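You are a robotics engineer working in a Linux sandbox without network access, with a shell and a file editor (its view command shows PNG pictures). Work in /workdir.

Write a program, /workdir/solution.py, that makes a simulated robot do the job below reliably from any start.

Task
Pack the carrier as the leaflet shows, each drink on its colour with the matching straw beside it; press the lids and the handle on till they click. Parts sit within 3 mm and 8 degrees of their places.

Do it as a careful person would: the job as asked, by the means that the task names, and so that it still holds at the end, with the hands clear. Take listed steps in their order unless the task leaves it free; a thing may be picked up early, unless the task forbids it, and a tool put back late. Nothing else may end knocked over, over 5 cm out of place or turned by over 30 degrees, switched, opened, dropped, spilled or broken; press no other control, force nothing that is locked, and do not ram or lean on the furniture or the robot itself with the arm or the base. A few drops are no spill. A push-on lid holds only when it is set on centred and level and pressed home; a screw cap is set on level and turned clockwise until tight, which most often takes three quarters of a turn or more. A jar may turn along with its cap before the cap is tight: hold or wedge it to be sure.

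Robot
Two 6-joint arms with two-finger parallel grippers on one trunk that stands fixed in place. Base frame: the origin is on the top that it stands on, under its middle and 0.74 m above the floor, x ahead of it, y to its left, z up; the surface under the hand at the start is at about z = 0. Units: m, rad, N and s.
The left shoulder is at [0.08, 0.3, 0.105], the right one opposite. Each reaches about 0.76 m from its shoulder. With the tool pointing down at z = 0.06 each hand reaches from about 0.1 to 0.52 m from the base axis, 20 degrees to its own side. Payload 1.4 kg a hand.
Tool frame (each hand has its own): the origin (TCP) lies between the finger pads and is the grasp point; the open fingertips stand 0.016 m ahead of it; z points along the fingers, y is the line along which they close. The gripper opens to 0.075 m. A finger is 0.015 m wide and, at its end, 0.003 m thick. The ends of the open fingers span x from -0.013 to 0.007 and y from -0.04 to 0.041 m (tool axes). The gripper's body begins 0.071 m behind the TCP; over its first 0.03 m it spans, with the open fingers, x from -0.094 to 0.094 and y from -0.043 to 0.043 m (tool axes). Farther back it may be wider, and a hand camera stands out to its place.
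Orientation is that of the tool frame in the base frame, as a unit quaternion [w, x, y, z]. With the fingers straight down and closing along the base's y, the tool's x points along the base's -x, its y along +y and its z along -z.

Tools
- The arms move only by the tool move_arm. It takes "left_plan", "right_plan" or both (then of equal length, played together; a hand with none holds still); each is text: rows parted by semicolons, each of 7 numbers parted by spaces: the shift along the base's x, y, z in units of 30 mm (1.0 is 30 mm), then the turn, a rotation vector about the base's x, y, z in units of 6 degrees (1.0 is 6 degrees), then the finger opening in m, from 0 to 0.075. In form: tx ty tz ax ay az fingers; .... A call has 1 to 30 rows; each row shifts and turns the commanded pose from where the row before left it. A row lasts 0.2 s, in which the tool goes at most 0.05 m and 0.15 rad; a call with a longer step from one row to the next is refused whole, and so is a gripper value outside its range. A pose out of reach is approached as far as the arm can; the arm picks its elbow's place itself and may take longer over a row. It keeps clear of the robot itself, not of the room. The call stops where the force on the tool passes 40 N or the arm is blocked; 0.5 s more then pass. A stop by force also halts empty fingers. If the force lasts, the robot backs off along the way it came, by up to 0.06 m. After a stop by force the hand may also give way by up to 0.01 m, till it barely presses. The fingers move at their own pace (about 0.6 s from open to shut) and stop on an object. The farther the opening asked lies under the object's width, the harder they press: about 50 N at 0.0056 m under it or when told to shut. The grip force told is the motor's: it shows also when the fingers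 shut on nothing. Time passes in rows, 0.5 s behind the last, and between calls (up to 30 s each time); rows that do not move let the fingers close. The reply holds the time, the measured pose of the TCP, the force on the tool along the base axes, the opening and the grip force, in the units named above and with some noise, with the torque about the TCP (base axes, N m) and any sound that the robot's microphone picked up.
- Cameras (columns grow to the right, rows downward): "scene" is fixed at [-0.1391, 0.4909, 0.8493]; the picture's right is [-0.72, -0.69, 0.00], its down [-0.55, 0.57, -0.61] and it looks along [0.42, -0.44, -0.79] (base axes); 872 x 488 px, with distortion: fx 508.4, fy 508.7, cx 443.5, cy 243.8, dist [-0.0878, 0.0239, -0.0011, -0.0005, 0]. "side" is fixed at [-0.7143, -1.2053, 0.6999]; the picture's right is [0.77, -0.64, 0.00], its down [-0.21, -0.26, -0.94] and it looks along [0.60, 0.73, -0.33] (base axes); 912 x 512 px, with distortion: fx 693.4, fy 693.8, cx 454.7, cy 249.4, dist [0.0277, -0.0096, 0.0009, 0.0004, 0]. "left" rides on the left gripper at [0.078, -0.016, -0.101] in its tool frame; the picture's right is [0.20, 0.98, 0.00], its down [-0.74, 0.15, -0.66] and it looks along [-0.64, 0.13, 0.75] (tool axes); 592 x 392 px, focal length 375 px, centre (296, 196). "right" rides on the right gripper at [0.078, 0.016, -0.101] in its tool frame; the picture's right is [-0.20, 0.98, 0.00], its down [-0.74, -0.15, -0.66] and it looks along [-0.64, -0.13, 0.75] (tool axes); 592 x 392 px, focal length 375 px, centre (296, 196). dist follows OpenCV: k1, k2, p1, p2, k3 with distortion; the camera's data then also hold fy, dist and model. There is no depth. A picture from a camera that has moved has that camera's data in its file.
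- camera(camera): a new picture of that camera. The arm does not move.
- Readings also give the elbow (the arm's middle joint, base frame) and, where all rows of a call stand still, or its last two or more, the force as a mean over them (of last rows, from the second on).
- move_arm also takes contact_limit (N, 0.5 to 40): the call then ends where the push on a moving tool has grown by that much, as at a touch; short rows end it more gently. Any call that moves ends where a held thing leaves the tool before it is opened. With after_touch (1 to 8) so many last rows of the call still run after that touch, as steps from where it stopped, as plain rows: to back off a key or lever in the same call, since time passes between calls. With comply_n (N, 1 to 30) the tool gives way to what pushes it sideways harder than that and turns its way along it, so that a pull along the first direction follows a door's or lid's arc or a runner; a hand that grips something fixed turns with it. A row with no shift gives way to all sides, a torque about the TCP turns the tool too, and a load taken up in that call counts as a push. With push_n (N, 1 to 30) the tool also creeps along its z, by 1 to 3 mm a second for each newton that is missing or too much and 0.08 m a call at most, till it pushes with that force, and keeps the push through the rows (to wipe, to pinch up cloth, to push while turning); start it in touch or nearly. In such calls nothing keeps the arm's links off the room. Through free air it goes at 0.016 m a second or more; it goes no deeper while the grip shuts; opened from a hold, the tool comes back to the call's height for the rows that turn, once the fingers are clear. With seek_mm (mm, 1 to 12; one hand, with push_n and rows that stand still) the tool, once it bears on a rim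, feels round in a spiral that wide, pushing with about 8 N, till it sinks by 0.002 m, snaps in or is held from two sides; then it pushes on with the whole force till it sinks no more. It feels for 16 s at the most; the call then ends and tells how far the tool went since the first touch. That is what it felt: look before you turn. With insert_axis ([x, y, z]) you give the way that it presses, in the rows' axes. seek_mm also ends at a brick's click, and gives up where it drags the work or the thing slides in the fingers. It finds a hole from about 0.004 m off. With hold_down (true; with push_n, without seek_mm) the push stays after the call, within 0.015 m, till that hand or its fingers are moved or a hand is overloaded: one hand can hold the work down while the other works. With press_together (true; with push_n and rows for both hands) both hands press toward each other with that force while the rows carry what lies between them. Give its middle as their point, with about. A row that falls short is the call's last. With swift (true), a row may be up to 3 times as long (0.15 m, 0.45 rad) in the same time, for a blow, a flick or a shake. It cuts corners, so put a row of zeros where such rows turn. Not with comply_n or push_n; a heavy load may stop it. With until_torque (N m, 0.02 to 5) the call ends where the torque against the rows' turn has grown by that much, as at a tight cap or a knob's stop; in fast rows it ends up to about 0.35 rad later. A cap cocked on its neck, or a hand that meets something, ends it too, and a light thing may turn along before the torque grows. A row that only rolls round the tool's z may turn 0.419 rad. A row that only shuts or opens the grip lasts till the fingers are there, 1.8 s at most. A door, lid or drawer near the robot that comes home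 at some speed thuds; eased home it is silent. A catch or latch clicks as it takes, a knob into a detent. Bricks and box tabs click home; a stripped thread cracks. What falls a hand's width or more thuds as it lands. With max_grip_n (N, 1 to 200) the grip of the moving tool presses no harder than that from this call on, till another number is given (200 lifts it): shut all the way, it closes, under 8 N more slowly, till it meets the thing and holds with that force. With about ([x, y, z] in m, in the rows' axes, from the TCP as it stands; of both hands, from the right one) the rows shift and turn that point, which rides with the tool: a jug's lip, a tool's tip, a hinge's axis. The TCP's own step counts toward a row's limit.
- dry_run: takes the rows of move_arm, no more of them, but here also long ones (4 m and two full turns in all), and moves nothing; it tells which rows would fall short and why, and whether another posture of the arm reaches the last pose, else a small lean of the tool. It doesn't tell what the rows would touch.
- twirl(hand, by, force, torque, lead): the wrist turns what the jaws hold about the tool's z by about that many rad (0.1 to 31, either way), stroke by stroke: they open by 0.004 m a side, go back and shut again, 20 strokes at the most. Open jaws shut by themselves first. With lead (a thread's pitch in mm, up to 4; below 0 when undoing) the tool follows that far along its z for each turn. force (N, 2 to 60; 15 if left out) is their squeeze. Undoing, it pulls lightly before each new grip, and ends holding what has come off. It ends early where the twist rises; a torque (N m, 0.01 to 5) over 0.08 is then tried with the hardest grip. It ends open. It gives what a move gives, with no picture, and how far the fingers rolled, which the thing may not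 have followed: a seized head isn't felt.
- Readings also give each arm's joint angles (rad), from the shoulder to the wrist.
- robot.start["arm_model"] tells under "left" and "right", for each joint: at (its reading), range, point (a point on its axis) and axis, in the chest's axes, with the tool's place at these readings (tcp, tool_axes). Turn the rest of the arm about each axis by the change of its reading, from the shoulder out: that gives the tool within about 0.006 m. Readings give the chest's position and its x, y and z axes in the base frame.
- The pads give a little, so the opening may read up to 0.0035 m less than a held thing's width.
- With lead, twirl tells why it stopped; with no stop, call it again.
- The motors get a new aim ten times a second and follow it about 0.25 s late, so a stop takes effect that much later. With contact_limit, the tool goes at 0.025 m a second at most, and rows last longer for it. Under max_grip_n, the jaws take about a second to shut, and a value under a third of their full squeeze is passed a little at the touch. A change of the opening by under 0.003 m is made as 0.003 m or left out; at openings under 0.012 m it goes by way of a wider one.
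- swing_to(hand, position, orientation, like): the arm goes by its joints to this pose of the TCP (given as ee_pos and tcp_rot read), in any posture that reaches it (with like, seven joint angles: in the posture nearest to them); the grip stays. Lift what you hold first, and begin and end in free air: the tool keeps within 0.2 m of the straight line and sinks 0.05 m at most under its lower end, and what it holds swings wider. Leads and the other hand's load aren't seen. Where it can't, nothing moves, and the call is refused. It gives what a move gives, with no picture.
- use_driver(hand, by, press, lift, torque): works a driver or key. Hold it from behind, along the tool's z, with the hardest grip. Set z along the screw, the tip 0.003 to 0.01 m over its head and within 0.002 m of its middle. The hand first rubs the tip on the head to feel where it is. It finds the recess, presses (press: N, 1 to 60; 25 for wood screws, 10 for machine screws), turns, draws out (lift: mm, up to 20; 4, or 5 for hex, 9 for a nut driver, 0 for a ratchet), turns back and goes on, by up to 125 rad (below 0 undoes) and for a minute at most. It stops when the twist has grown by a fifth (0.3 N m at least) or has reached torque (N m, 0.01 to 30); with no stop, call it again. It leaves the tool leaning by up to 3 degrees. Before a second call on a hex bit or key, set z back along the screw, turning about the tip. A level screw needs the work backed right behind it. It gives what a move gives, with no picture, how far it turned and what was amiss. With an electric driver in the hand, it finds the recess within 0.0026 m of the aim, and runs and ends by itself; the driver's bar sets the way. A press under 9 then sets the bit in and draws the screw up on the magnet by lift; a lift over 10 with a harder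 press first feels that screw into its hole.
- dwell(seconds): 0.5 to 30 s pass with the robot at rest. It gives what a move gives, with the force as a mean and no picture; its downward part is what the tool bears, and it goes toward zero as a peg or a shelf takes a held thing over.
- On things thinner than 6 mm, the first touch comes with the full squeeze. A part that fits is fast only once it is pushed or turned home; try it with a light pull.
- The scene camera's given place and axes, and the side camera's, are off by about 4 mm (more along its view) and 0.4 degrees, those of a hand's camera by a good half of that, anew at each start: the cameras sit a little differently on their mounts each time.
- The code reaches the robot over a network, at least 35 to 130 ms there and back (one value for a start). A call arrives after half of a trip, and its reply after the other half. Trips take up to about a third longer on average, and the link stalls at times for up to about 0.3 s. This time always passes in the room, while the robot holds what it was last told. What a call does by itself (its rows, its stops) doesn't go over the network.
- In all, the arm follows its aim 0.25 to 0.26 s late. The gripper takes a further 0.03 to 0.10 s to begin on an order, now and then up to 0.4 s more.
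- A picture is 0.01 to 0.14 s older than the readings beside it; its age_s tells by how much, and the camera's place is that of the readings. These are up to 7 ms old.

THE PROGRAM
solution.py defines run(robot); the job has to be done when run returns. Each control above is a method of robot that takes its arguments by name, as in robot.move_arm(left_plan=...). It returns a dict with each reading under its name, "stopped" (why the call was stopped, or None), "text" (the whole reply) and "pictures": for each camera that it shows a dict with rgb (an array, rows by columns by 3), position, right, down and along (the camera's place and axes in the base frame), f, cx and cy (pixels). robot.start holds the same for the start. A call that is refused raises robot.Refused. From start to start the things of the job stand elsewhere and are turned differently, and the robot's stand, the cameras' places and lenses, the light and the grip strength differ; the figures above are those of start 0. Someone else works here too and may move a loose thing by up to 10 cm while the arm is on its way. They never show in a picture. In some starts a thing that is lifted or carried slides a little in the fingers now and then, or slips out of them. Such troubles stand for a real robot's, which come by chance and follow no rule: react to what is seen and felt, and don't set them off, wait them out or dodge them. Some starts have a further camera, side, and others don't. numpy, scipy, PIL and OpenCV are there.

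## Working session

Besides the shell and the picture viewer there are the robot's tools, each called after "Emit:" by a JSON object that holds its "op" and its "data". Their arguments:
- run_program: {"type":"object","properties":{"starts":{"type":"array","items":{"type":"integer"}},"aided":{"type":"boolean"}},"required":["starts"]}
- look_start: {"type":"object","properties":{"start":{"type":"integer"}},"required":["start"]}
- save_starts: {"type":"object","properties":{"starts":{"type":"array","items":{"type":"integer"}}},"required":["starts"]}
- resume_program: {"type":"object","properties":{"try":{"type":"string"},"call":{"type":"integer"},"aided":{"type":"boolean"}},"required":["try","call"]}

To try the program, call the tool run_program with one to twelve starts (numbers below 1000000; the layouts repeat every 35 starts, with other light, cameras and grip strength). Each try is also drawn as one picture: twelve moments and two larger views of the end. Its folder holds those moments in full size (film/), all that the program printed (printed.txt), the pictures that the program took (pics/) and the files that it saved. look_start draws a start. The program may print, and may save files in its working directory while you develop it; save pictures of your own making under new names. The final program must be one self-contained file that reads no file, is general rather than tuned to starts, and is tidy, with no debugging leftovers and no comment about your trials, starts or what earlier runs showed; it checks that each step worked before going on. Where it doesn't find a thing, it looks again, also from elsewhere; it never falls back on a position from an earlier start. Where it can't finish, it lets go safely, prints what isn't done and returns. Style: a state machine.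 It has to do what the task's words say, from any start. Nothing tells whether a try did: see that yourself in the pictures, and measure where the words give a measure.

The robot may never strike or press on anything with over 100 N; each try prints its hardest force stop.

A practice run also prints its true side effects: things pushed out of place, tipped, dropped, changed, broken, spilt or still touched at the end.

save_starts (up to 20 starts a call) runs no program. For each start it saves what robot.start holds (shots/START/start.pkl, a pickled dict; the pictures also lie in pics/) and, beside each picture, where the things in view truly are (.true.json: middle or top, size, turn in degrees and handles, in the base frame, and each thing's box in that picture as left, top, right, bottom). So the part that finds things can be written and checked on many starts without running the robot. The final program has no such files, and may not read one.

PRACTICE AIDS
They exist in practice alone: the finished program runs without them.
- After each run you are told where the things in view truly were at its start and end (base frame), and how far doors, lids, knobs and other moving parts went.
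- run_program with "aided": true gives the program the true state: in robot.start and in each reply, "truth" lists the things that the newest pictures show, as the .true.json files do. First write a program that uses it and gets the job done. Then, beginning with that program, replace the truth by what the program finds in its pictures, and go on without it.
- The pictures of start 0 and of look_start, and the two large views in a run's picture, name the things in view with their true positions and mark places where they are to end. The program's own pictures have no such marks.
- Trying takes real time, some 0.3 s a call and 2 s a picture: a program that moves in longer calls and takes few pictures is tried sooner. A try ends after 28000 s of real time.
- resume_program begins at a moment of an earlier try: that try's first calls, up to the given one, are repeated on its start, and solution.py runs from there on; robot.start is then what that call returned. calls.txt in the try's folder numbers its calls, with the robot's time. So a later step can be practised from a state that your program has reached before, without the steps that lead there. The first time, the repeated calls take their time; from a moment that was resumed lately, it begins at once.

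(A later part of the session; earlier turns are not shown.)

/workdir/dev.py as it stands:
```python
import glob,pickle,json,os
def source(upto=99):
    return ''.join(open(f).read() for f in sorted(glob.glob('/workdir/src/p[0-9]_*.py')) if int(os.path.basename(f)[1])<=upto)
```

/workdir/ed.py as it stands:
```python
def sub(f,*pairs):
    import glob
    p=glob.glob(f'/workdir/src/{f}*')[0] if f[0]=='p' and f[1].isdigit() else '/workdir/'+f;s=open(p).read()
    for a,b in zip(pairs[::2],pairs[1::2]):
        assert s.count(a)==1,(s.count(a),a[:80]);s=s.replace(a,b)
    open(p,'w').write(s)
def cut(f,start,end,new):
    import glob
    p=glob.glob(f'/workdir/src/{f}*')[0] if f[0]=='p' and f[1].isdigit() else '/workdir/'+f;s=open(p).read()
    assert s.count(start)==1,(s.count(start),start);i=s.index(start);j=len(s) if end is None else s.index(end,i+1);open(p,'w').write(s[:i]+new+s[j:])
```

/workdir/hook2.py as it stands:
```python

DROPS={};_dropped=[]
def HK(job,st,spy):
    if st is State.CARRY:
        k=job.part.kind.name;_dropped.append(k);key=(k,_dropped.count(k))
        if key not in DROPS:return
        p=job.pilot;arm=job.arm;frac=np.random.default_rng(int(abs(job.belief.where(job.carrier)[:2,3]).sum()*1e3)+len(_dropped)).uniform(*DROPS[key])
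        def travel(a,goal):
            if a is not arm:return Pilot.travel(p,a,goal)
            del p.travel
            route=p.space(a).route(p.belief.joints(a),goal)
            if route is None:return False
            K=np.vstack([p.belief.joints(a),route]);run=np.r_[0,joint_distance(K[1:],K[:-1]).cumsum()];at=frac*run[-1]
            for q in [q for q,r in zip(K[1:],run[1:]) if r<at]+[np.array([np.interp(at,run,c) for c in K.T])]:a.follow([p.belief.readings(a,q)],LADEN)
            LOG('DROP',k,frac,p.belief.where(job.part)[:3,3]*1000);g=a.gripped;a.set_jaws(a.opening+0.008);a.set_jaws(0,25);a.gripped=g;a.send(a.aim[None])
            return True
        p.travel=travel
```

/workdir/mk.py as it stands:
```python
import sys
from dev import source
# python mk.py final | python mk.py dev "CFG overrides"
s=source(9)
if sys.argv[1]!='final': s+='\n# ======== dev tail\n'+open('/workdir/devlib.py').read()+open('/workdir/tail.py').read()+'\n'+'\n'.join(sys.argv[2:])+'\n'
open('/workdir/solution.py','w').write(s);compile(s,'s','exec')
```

```bash
cd /workdir && cat e11.py | head -80; cat tail.py; cat rp.py; ls runs | tail -30
```

```text
from ed import *
sub('p2','''        self.foot = self.skin[self.skin[:, 2] < 25 * MM]
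''','''        self.foot = self.skin[self.skin[:, 2] < 25 * MM]
        fallen = about(Y_AXIS, self.topple)
        self.fallen = pose(-apply(fallen, self.skin)[:, 2].min() * UP) @ fallen
''','''    stand: list = field(''','''    topple: float = 90 * DEG                     # how far it turns when it falls over
    stand: list = field(''',
'''easy_lean=28 * DEG, depth=6 * MM, press=32,
''','''easy_lean=28 * DEG, depth=6 * MM, press=32, topple=np.pi,
''','''[Grip((0, 0, z), X_AXIS, 22, (z - 48) / 20) for z in (48, 58, 68)],
            round=False''','''
            [Grip((0, 0, z), X_AXIS, 22, (z - 58) / 20) for z in (58, 68)] + [Grip((0, 0, 45), Y_AXIS, 70.6, 4.0)], round=False''')
sub('p2','5.5, "blue")], \n','5.5, "blue")],\n')
sub('p5','''    def known(self):''','''    def lies(self, thing):
        return self.where(thing)[2, 2] < 0.7

    def known(self):''',
'''        to_part = adjoint(pose(turn=-twist_of(thing.local)[3:]))
        tilt = 1.0 if thing.in_stand else 0.0
        slack = to_part @ spread((5, 5, 0), (tilt, tilt, 2 if thing.kind is CARRIER else 0 if thing.kind.round else 6)) @ to_part.T
''','''        tilt = 1.0 if thing.in_stand else 0.0
        turn = 2 if thing.kind is CARRIER else 0 if thing.kind.round and not self.lies(thing) else 6
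        slack = table_spread(thing.local, (5, 5, 0), (tilt, tilt, turn))
''','''BALL = block(''','''def table_spread(where, shift_mm, turn_deg):
    """Covariance of a part's twist, from deviations along the table's axes."""
    to_part = adjoint(pose(turn=-twist_of(where)[3:]))
    return to_part @ spread(shift_mm, turn_deg) @ to_part.T


BALL = block(''',
'''        for guess in likely_poses(view, self.camera(arm), thing.kind, [pose(TRAY * MM * UP * loose)], taken):
            yield None, guess, spread((14, 14, height), (tilt, tilt, turn)), spread((26, 26, height), (tilt, tilt, 2 * turn))
''','''        for guess in likely_poses(view, self.camera(arm), thing.kind, pose(TRAY * MM * UP * loose), taken):
            yield None, guess, spread((14, 14, height), (tilt, tilt, turn)), spread((26, 26, height), (tilt, tilt, 2 * turn))
        if loose and thing.sightings:
            for guess in likely_poses(view, self.camera(arm), thing.kind, pose(TRAY * MM * UP) @ thing.kind.fallen, taken):
                yield None, guess, table_spread(guess, (14, 14, 4), (4, 4, 8)), table_spread(guess, (26, 26, 6), (6, 6, 16))
''','''bool(thing.kind.stand) and thing.home is None
''','''bool(thing.kind.stand) and thing.home is None and not self.lies(thing)
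''')
cut('p3','def likely_poses(','    if not len(poses):','''def likely_poses(view, camera, kind, rest, taken):
    """The few poses on the table, all resting in the way given, that the part's colours suggest."""
    anchor = kind.solids[0]
    rows, columns = np.nonzero((view.mask(anchor.colour) * (1 - taken))[::4, ::4] > 0.5)
    rays = np.c_[(np.c_[columns, rows] * 4 - view.centre) / view.focal, np.ones(len(rows))] @ camera[:3, :3].T
    rays = rays[unit(rays)[:, 2] < -0.15]
    middle = apply(rest, anchor.middle[None])[0]
    places = camera[:3, 3] + rays * (middle[2] - camera[2, 3]) / rays[:, 2:]
    places = places[(places[:, 0] > 0.03) & (places[:, 0] < 0.56) & (np.abs(places[:, 1]) < 0.85)] * [1, 1, 0]
    spins = np.zeros(1) if kind.round and rest[2, 2] ** 2 > 0.9 else np.arange(0, 180 if not kind.marks and rest[2, 2] > 0.9 else 360, 8) * DEG
    places = places[thinned(places, (3 if len(spins) == 1 else 9 if kind.marks else 6) * MM)]
    poses = (pose(places)[:, None] @ about(UP, spins) @ pose(-middle * [1, 1, 0]) @ rest).reshape(-1, 4, 4)
''')
sub('p6','''ignore=(), floor=0.0, droop=0.0):''','''ignore=(), floor=0.0, droop=0.0, ground=TRAY * MM):''',
'''else TRAY * MM for solid''','''else ground for solid''',
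'''        if self.held is None:
            return q
''','''        if self.held is None or (self.belief.where(self.arm) @ self.held)[2, 2] < np.cos(self.max_tilt + 20 * DEG):
            return q
''','''so that the held part isn't tilted too far."""''','''so that a part that is held upright isn't tilted too far."""''')
cut('p6','def holds(kind):','def jaw_room','''def holds(kind, shallow):
    """All ways to hold a part: (tool pose in the part, grip, cost). Shallow ones keep the fingertips off the table under a fallen part."""
    result = []
    signs, backs = (1,) if kind.round else (1, -1), (0, 5, 8, 11, 13.5) if shallow else (0,)
    for grip, sign, angle, back in itertools.product(kind.grips, signs, np.arange(-180, 180, 7.5) * DEG, backs):
        y = sign * grip.axis
        z = -UP if abs(y[2]) < 0.5 else X_AXIS
        tool = frame(np.cross(y, z), y, z, np.multiply(grip.point, MM)) @ about(Y_AXIS, -angle) @ pose(-back * MM * UP)
        gaps = (solid.gap(apply(inverse(tool @ where), kind.skin)).min() for solid, where in hand_bodies("left", jaw_room(grip)))
        if tool[2, 2] < 0.2 and min(gaps) > 0.5 * MM:
            lean = np.arccos(-tool[2, 2])
            result.append((tool, grip, grip.cost + 0.4 * back + (lean / kind.easy_lean) ** 2 * (2 if tool[2, 0] > 0 else 1)))
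    return result


''')
sub('p6','''for hold in holds(kind)]''','''for hold in holds(kind, belief.lies(thing))]''',
'''    def efforts(poses, wanted, lift, room):''','''    def efforts(poses, wanted, lift, room, ground=TRAY * MM):''',
'''grip.width * MM + room), ignore=[thing, *belief.arms])''','''grip.width * MM + room), ignore=[thing, *belief.arms], ground=ground)''',
'''    picks = efforts(belief.where(thing) @ turns, everyone, lift_height(thing), JAW_ROOM)
import os,sys,traceback,types
STOP_STEP=99;MAX_REC=4;RESUME=None;HOOK=lambda *a:0
class Spy:
    def __init__(s,robot):
        s.r=robot;s.Refused=robot.Refused;s.start=robot.start;s.n=0;s.truth=[];s.t=0;s.calls=[];s.F=0
    def __getattr__(s,k):
        f=getattr(s.r,k)
        def g(**kw):
            s.n+=1;r=f(**kw)
            if 'time' in r:s.t=r['time']
            if r.get('pictures'):s.truth=r.get('truth') or [];s.pic=r['pictures']
            if k!='camera':
                s.F=np.array(r[(kw.get('hand') or next(x for x in kw if x.endswith('_plan'))[:-5])+'_wrist_force'])
                ex=[l for l in r['text'].split('\n') if l.strip() and 'stops so far' not in l and not l.split(':')[0].replace('left_','').replace('right_','') in('time','ee_pos','tcp_rot','wrist_force','mean force','wrist_torque','opening','gripper_force','joint angles','elbow','head pan, tilt','chest position','chest axes') and 'joints allow' not in l]
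                if ex or r['stopped']:LOG('   TEXT',r['stopped'],ex)
            return r
        return g
_lf=None
def LOG(*a):
    global _lf
    if _lf is None:_lf=open('log.txt','w')
    _lf.write(' '.join(str(x) for x in a)+'\n');_lf.flush()
class Pk(pickle.Pickler):
    def persistent_id(s,o):
        if isinstance(o,Spy):return 'robot'
        if isinstance(o,Kind):return 'kind:'+o.name+':'+str(o.solids[0].colour)
        if isinstance(o,type) and o.__name__ in OWN:return 'cls:'+o.__name__
OWN=('Job','Task','Thing','Arm','Belief','Pilot','Plan','Grip','Solid','Seat')
def save(job,name,**kw):
    with open(name,'wb') as f:Pk(f).dump(dict(job=job,**kw))
def load(name,robot=None):
    K={'kind:'+t.kind.name+':'+str(t.kind.solids[0].colour):t.kind for t in leaflet()[0]}
    class U(pickle.Unpickler):
        def persistent_load(s,p):return robot if p=='robot' else globals()[p[4:]] if p.startswith('cls:') else K[p]
    return U(open(name,'rb')).load()
Pk.reducer_override=lambda s,o:(_new,(type(o),),o.__dict__) if type(o).__name__ in OWN and not isinstance(o,type) else NotImplemented
import copyreg;_new=copyreg.__newobj__
def run(robot):
    spy=Spy(robot);os.makedirs('ov',exist_ok=True);os.makedirs('st',exist_ok=True);state=State.RAISE
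    if RESUME:
        LOG('resume')
        d=load(RESUME,spy);job=d['job'];state=State[d['state']];spy.n=d['n']
    else: job=Job(spy)
    b=job.belief;_look=Belief.look;trace_absorb(LOG)
    def rel(t,h):
        x,y=nearest(b,t,spy.truth),nearest(b,h,spy.truth)
        return None if x[0] is None or y[0] is None else (x[1]-y[1])*1000
    def look(s,arm):
        t0=time.process_time();_shoot=arm.shoot
        def shoot():
            p=_shoot();del arm.shoot;save(job,'st/look%03d.pkl'%(s.looks+1),side=arm.side,pic={k:v for k,v in p.items()},truth=spy.truth,n=spy.n);return p
        arm.shoot=shoot;v=_look(s,arm);cv2.imwrite('ov/%03d.jpg'%s.looks,overlay(s,arm,v),[1,92]);o=''
        if job.part is not None and job.part.local is not None:
            x,e=nearest(b,job.part,spy.truth);o='part %s seen %d'%(job.part.name,job.part.seen_at==s.looks)
            if x:o+=' true %s tilt %s yaw %s err-vs-host %s'%(np.array(x['centre'])*1000,x['tilt'],x['yaw'],rel(job.part,job.task.seat.host))
            if job.part.parent is not None:
                L=inverse(b.where(job.goal))@b.where(job.part);o+=' | off %s tilt %.1f doubt %s'%(L[:3,3]*1000,b.offset(job.part,job.goal)[2]/DEG,b.doubt(job.part,job.goal.host)[:3]*1000)
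        LOG('  look',s.looks,arm.side,'%.1fs'%(time.process_time()-t0),o,'missing',[t.name for t in s.known() if t.missing],'unknown',sum(t.local is None for t in s.things));return v
    Belief.look=look
    _sight=Belief.sight
    def sight(s,view,arm,t):
        w0=inverse(s.where(t.parent))@s.where(t);_sight(s,view,arm,t);d=twist_of(inverse(w0)@inverse(s.where(t.parent))@s.where(t))
        if t.sightings>3 and (norm(d[:3])>4*MM or norm(d[3:5])>3*DEG):LOG('  SHIFT',t.name,'held' if isinstance(t.parent,Arm) else 'seat' if t.parent else 'table',d[:3]*1000,d[3:]/DEG)
    Belief.sight=sight
    _settle=Pilot.settle
    def settle(s,arm,tool,point,scale,*a,**k):
        n=spy.n;e0=s.error(arm,tool,point);r=_settle(s,arm,tool,point,scale,*a,**k);e=s.error(arm,tool,point)
        LOG('  settle %d steps'%(spy.n-n),e0[:3]*1000,e0[3:]/DEG,'->',e[:3]*1000,e[3:]/DEG,'%.1f'%r);return r
    Pilot.settle=settle
    _send=Arm.send
    def send(a,aims,**k):
        q0=a.q.copy()
        try:_send(a,aims,**k)
        finally:
            spy.calls.append(dict(n=spy.n,side=a.side,q0=q0,q=a.q.copy(),aim=a.aim.copy(),rows=len(aims),F=spy.F,op=a.opening,state=cur[0]))
            if cur[0] in('TOUCH','PRESS','INSERT','LIFT','RELEASE','WITHDRAW'):LOG('   send',len(aims),'tcp',b.where(a)[:3,3]*1000,'lag',(a.aim-a.q)*1000,'F',spy.F,'op %.1f'%(a.opening*1000))
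    Arm.send=send;cur=['']
    def wrap(st):
        f=getattr(Job,'on_'+st.name.lower())
        def g(s):
            cur[0]=st.name;save(job,'st/%04d_%s.pkl'%(spy.n,st.name),state=st.name,n=spy.n);HOOK(s,st,spy)
            LOG(st.name,'call',spy.n,'t %.0f'%spy.t,(s.task.name+' '+s.arm.side+' lean %.0f grip %s %s op %.1f'%(np.degrees(np.arctan2(-s.plan.hold[2,0],-s.plan.hold[2,2])),s.plan.grip and s.plan.grip.point,'' if s.goal is s.task.seat else 'SPOT',s.arm.opening*1000)) if s.task and s.plan else '')
            if st is State.APPROACH and s.task.step>STOP_STEP:return State.DONE
            return f(s)
        setattr(Job,'on_'+st.name.lower(),g)
    for st in State:
        if st is not State.DONE:wrap(st)
    _sb=Job.setback
    def sb(s,why,*a):LOG('SETBACK',why);return _sb(s,why,*a)
    Job.setback=sb
    _r=Job.on_recover;cnt=[0]
    def rec(s):
        cnt[0]+=1
        return State.DONE if cnt[0]>MAX_REC else _r(s)
    Job.on_recover=rec
    try:job.run(state)
    except Exception:LOG(traceback.format_exc());print(traceback.format_exc()[-600:])
    pickle.dump(spy.calls,open('calls.pkl','wb'));print('done',sum(job.done(t) for t in job.tasks),'calls',spy.n,'looks',b.looks)
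# replay a run's looks with the current vision code.  python rp.py run [v] ; import for helpers
from dev import source
import glob,sys,os
exec(source(9));exec(open('devlib.py').read());exec(open('tail.py').read())
def events(run):
    E=[]
    for f in sorted(glob.glob(f'runs/{run}/st/*.pkl')):
        nm=os.path.basename(f)
        if nm.startswith('look') or nm.split('_')[1][:-4] in('LIFT','RELEASE'):
            d=load(f);d['name']=nm;E.append(d)
    return sorted(E,key=lambda d:(d['n'],'state' in d))
def replay(run,upto=10**9):
    E=events(run);j0=E[0]['job'];arms=j0.arms;things,tasks=leaflet();b=Belief(arms,things);N={t.name:t for t in things}
    for d in E:
        j=d['job']
        for a,o in zip(arms,j.arms):a.q,a.aim,a.opening=o.q.copy(),o.aim.copy(),o.opening
        part=task=None
        if j.part is not None and j.part.local is not None:
            part=N[j.part.name];task=next(t for t in tasks if t.name==j.task.name)
            if part.kind is LID:
                c=[t for t in b.known() if t.kind is LID];part=min(c,key=lambda t:norm(b.where(t)[:3,3]-j.belief.where(j.part)[:3,3])) if c else None
            task.part=part
        if 'state' in d:
            arm=arms[j.arms.index(j.arm)]
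            if part is None or part.local is None:continue
            if d['state']=='LIFT':b.take(part,arm,j.plan.grip);b.leave_stand(part)
            else:b.give(part,task.host,task.local)
            continue
        arm=next(a for a in arms if a.side==d['side']);arm.shoot=lambda:d['pic'];b.heed=[part,b.carrier]
        if b.looks>=upto:return
        v=b.look(arm);yield d,b,arm,v,part,task
def true_pose(x):return pose(x['centre'][:2]+[x['foot_top_z'][0]],[0,0,x['yaw']*DEG])
if __name__=='__main__':
    run=sys.argv[1];V=len(sys.argv)>2
    if V:trace_absorb()
    os.makedirs(f'runs/rp/ov',exist_ok=True);U=[];M={};errs={}
    for d,b,arm,v,part,task in replay(run):
        cv2.imwrite('runs/rp/ov/%03d.jpg'%b.looks,overlay(b,arm,v),[1,92]);U.append(sum(t.local is None for t in b.things))
        for t in b.known():
            if t.missing:M.setdefault(t.name,[]).append(b.looks)
        o=''
        if part is not None and part.local is not None and isinstance(part.parent,Arm) and norm((inverse(b.where(task.host)@task.local)@b.where(part))[:2,3])<.02:
            x,y=nearest(b,part,d['truth']),nearest(b,task.host,d['truth'])
            if x[0] and y[0]:e=(x[1]-y[1])*1000;errs.setdefault(part.kind.name,[]).append(np.r_[e,np.degrees(np.arccos(b.where(part)[2,2]))-x[0]['tilt'],b.looks]);o=e
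        if V:print('look',b.looks,arm.side,part and part.name,o,[t.name for t in b.known() if t.missing])
    print(run,'unknown',U[:U.index(0)+1] if 0 in U else U[:35],[t.name for t in b.things if t.local is None],'missing',M)
    for k,e in errs.items():e=np.array(e);print('  ',k,len(e),'mean',e.mean(0)[:4],'rms',np.sqrt((e**2).mean(0))[:4],'worst',e[norm(e[:,:2],axis=1).argmax()])
014_start1
014_start29
014_start4
014_start7
015_start11
015_start12
015_start13
015_start15
015_start16
015_start17
015_start18
015_start19
015_start20
015_start9
016_start10
016_start11
017_start21
017_start22
017_start23
017_start24
017_start26
017_start27
017_start28
017_start30
017_start31
017_start32
017_start33
017_start34
018_start32
rp
```

```bash
cd /workdir && cat an44.py; OMP_NUM_THREADS=1 timeout 500 python an44.py $(ls runs | grep -E '^01[57]_') 2>&1 | tail -60
```

```text
# in-hand shift between take and first insert, per carry
from rp import *
for run in sys.argv[1:]:
    fs=sorted(glob.glob(f'runs/{run}/st/[0-9]*.pkl'));L0=None;out=[];n=0
    for f in fs:
        st=os.path.basename(f)[5:-4]
        if st=='LIFT':d=load(f);j=d['job'];L0=j.in_hand();op=j.arm.opening;Lc=None
        elif st=='CARRY' and L0 is not None and Lc is None:Lc=load(f)['job'].in_hand()
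        elif st=='INSERT' and L0 is not None:
            j=load(f)['job'];n+=1
            p=np.r_[np.multiply(j.plan.grip.point,MM),1]
            def sh(L):return (inverse(L0)@L@p-p)[:3]*1000
            s=sh(j.in_hand());t=twist_of(inverse(L0)@j.in_hand())[3:]/DEG
            if norm(s)>2.5 or norm(t[:2])>4:out.append('%s#%d lift%s all%s rot%s dop%.1f'%(j.part.name,n,sh(Lc),s,t,(j.arm.opening-op)*1000))
            L0=None
    print(run,n,*['\n    '+o for o in out])
015_start11 15 
    yellow drink#1 lift[-0.1 -0.1 -0.1] all[ -0.4  -1.3 -21.8] rot[-0.8  0.6 -0. ] dop1.3
015_start12 15 
    handle#15 lift[ 0.1 -0.3  0.2] all[ 0.3 -0.5 -3.8] rot[ 0.1  0.2 -0.2] dop0.0
015_start13 15
015_start15 15
015_start16 15 
    ice pack#10 lift[-0.  -0.4  0. ] all[ 0.  -0.5 -3.7] rot[-0.4  0.1 -0.2] dop0.0
015_start17 15 
    ice pack#9 lift[ 0.  -0.2 -0.2] all[-0.   0.8 -4.2] rot[-0.5 -0.1  0.2] dop0.0 
    handle#15 lift[ 0.1 -0.7  0.5] all[ 0.  -0.7 -4.7] rot[-0.7  0.1  0.1] dop-0.3
015_start18 15
015_start19 15
015_start20 15
015_start9 15
017_start21 15
017_start22 15
017_start23 15 
    ice pack#9 lift[ 0.1 -0.2 -0. ] all[ 0.1 -0.4 -4.7] rot[ 0.8 -0.2 -0. ] dop0.0 
    bottle#10 lift[-0.1  0.6 -0.1] all[-0.2  0.8 -4.2] rot[-0.8 -0.5 -0. ] dop0.0
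017_start24 16 
    handle#15 lift[ 0.   0.1 -7.3] all[-0.  -0.2 -7.4] rot[-2.1  0.3  0. ] dop0.0
017_start26 15
017_start27 15
017_start28 15
017_start30 16
017_start31 15 
    lid 2#5 lift[ 0.4 -0.4  0.6] all[ 0.4 -0.4 -4.7] rot[ 0.1  0.2 -0.1] dop-0.4 
    ice pack#9 lift[  0.2  -3.2 -19.9] all[  0.   -2.  -19.2] rot[-0.9 -0.2  0.5] dop-0.4
017_start32 15 
    lid 1#8 lift[ 1.8 -0.1  1.4] all[ 2.4 -0.1  1.1] rot[-0.   0.1 -0.1] dop0.0
017_start33 15
017_start34 15
```

```bash
cd /workdir && grep -h "^LIFT" runs/01[57]_*/log.txt | grep -E "ice pack|bottle" | sed 's/LIFT call [0-9]* t [0-9]* //' | sort | uniq -c | sort -k2 | head -50; grep -l "SHIFT.*held" runs/0*/log.txt | while read f; do awk -v f=$f '/SHIFT.*held/{print f, $0}' $f; done | awk '{z=$0; print}' | grep -E "\-(1[0-9]|2[0-9])\.[0-9] *\] " | head -20
```

```text
      2 bottle left lean -0 grip (0, 0, 53)  op 26.6
      1 bottle left lean -15 grip (0, 0, 53)  op 26.9
      2 bottle left lean -7 grip (0, 0, 53)  op 26.7
      1 bottle left lean -7 grip (0, 0, 53)  op 26.8
      1 bottle left lean -7 grip (0, 0, 53)  op 26.9
      1 bottle left lean 15 grip (0, 0, 76)  op 16.6
      3 bottle left lean 15 grip (0, 0, 76)  op 16.7
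      2 bottle left lean 15 grip (0, 0, 76)  op 16.8
      1 bottle left lean 15 grip (0, 0, 76)  op 16.9
      1 bottle left lean 15 grip (0, 0, 76)  op 17.2
      1 bottle left lean 22 grip (0, 0, 76)  op 16.8
      1 bottle left lean 22 grip (0, 0, 76)  op 17.1
      1 bottle left lean 38 grip (0, 0, 76)  op 16.7
      1 bottle left lean 7 grip (0, 0, 53)  op 26.6
      2 bottle left lean 7 grip (0, 0, 53)  op 26.7
      1 bottle left lean 7 grip (0, 0, 53)  op 26.8
      1 ice pack left lean 15 grip (0, 0, 58)  op 21.8
      4 ice pack left lean 15 grip (0, 0, 68)  op 21.6
      7 ice pack left lean 15 grip (0, 0, 68)  op 21.7
      3 ice pack left lean 15 grip (0, 0, 68)  op 21.8
      1 ice pack left lean 22 grip (0, 0, 58)  op 21.6
      1 ice pack left lean 22 grip (0, 0, 58)  op 21.8
      2 ice pack left lean 22 grip (0, 0, 68)  op 21.6
      2 ice pack left lean 22 grip (0, 0, 68)  op 21.7
      1 ice pack left lean 22 grip (0, 0, 68)  op 21.8
runs/015_start11/log.txt   SHIFT yellow drink held [ -1.   -2.2 -20.5] [-0.5  0.4 -0. ]
runs/016_start10/log.txt   SHIFT blue drink held [ -2.2   1.2 -17.4] [1.2 1.1 0. ]
runs/017_start31/log.txt   SHIFT ice pack held [  0.4  -4.3 -19.9] [-1.2 -0.2  0.4]
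```

```bash
cd /workdir && python mk.py dev "MAX_REC=25" && wc -l solution.py && cat sm.py
```

```text
2114 solution.py
# python sm.py runs... : per task state sequence
import sys,re
AB=dict(TOUCH='T',APPROACH='A',GRASP='G',LIFT='l',CARRY='c',ALIGN='a',INSERT='I',PRESS='P',RELEASE='R',CHECK='k',RECOVER='!',LET_GO='X',WITHDRAW='w',SURVEY='s',INSPECT='N',FINISH='F',CHOOSE='',RAISE='')
for r in sys.argv[1:]:
    out=[];cur=None
    for l in open(f'runs/{r}/log.txt'):
        m=re.match(r'^([A-Z_]+) call (\d+) t (\d+) ?(.*)',l)
        if m:
            if m[1] in('APPROACH','TOUCH'):
                k=re.match(r'(.*) (left|right) lean (-?\d+)',m[4]);n=k[1].replace('lid of the ','L-').replace(' drink','').replace(' straw','/')
                out.append(f'{n}:{k[2][0]}{k[3]}{"*" if "SPOT" in m[4] else ""} ')
            if not out:out.append('')
            out[-1]+=AB[m[1]]
        elif 'heard: snap' in l:out[-1]+='+'
        elif 'Traceback' in l:out[-1]+='CRASH'
    out=[re.sub(r's{4,}',lambda m:'s%d'%len(m[0]),o).replace('AGlcaI','.').replace('Rks','') for o in out]
    print(r,' | '.join(out))
```

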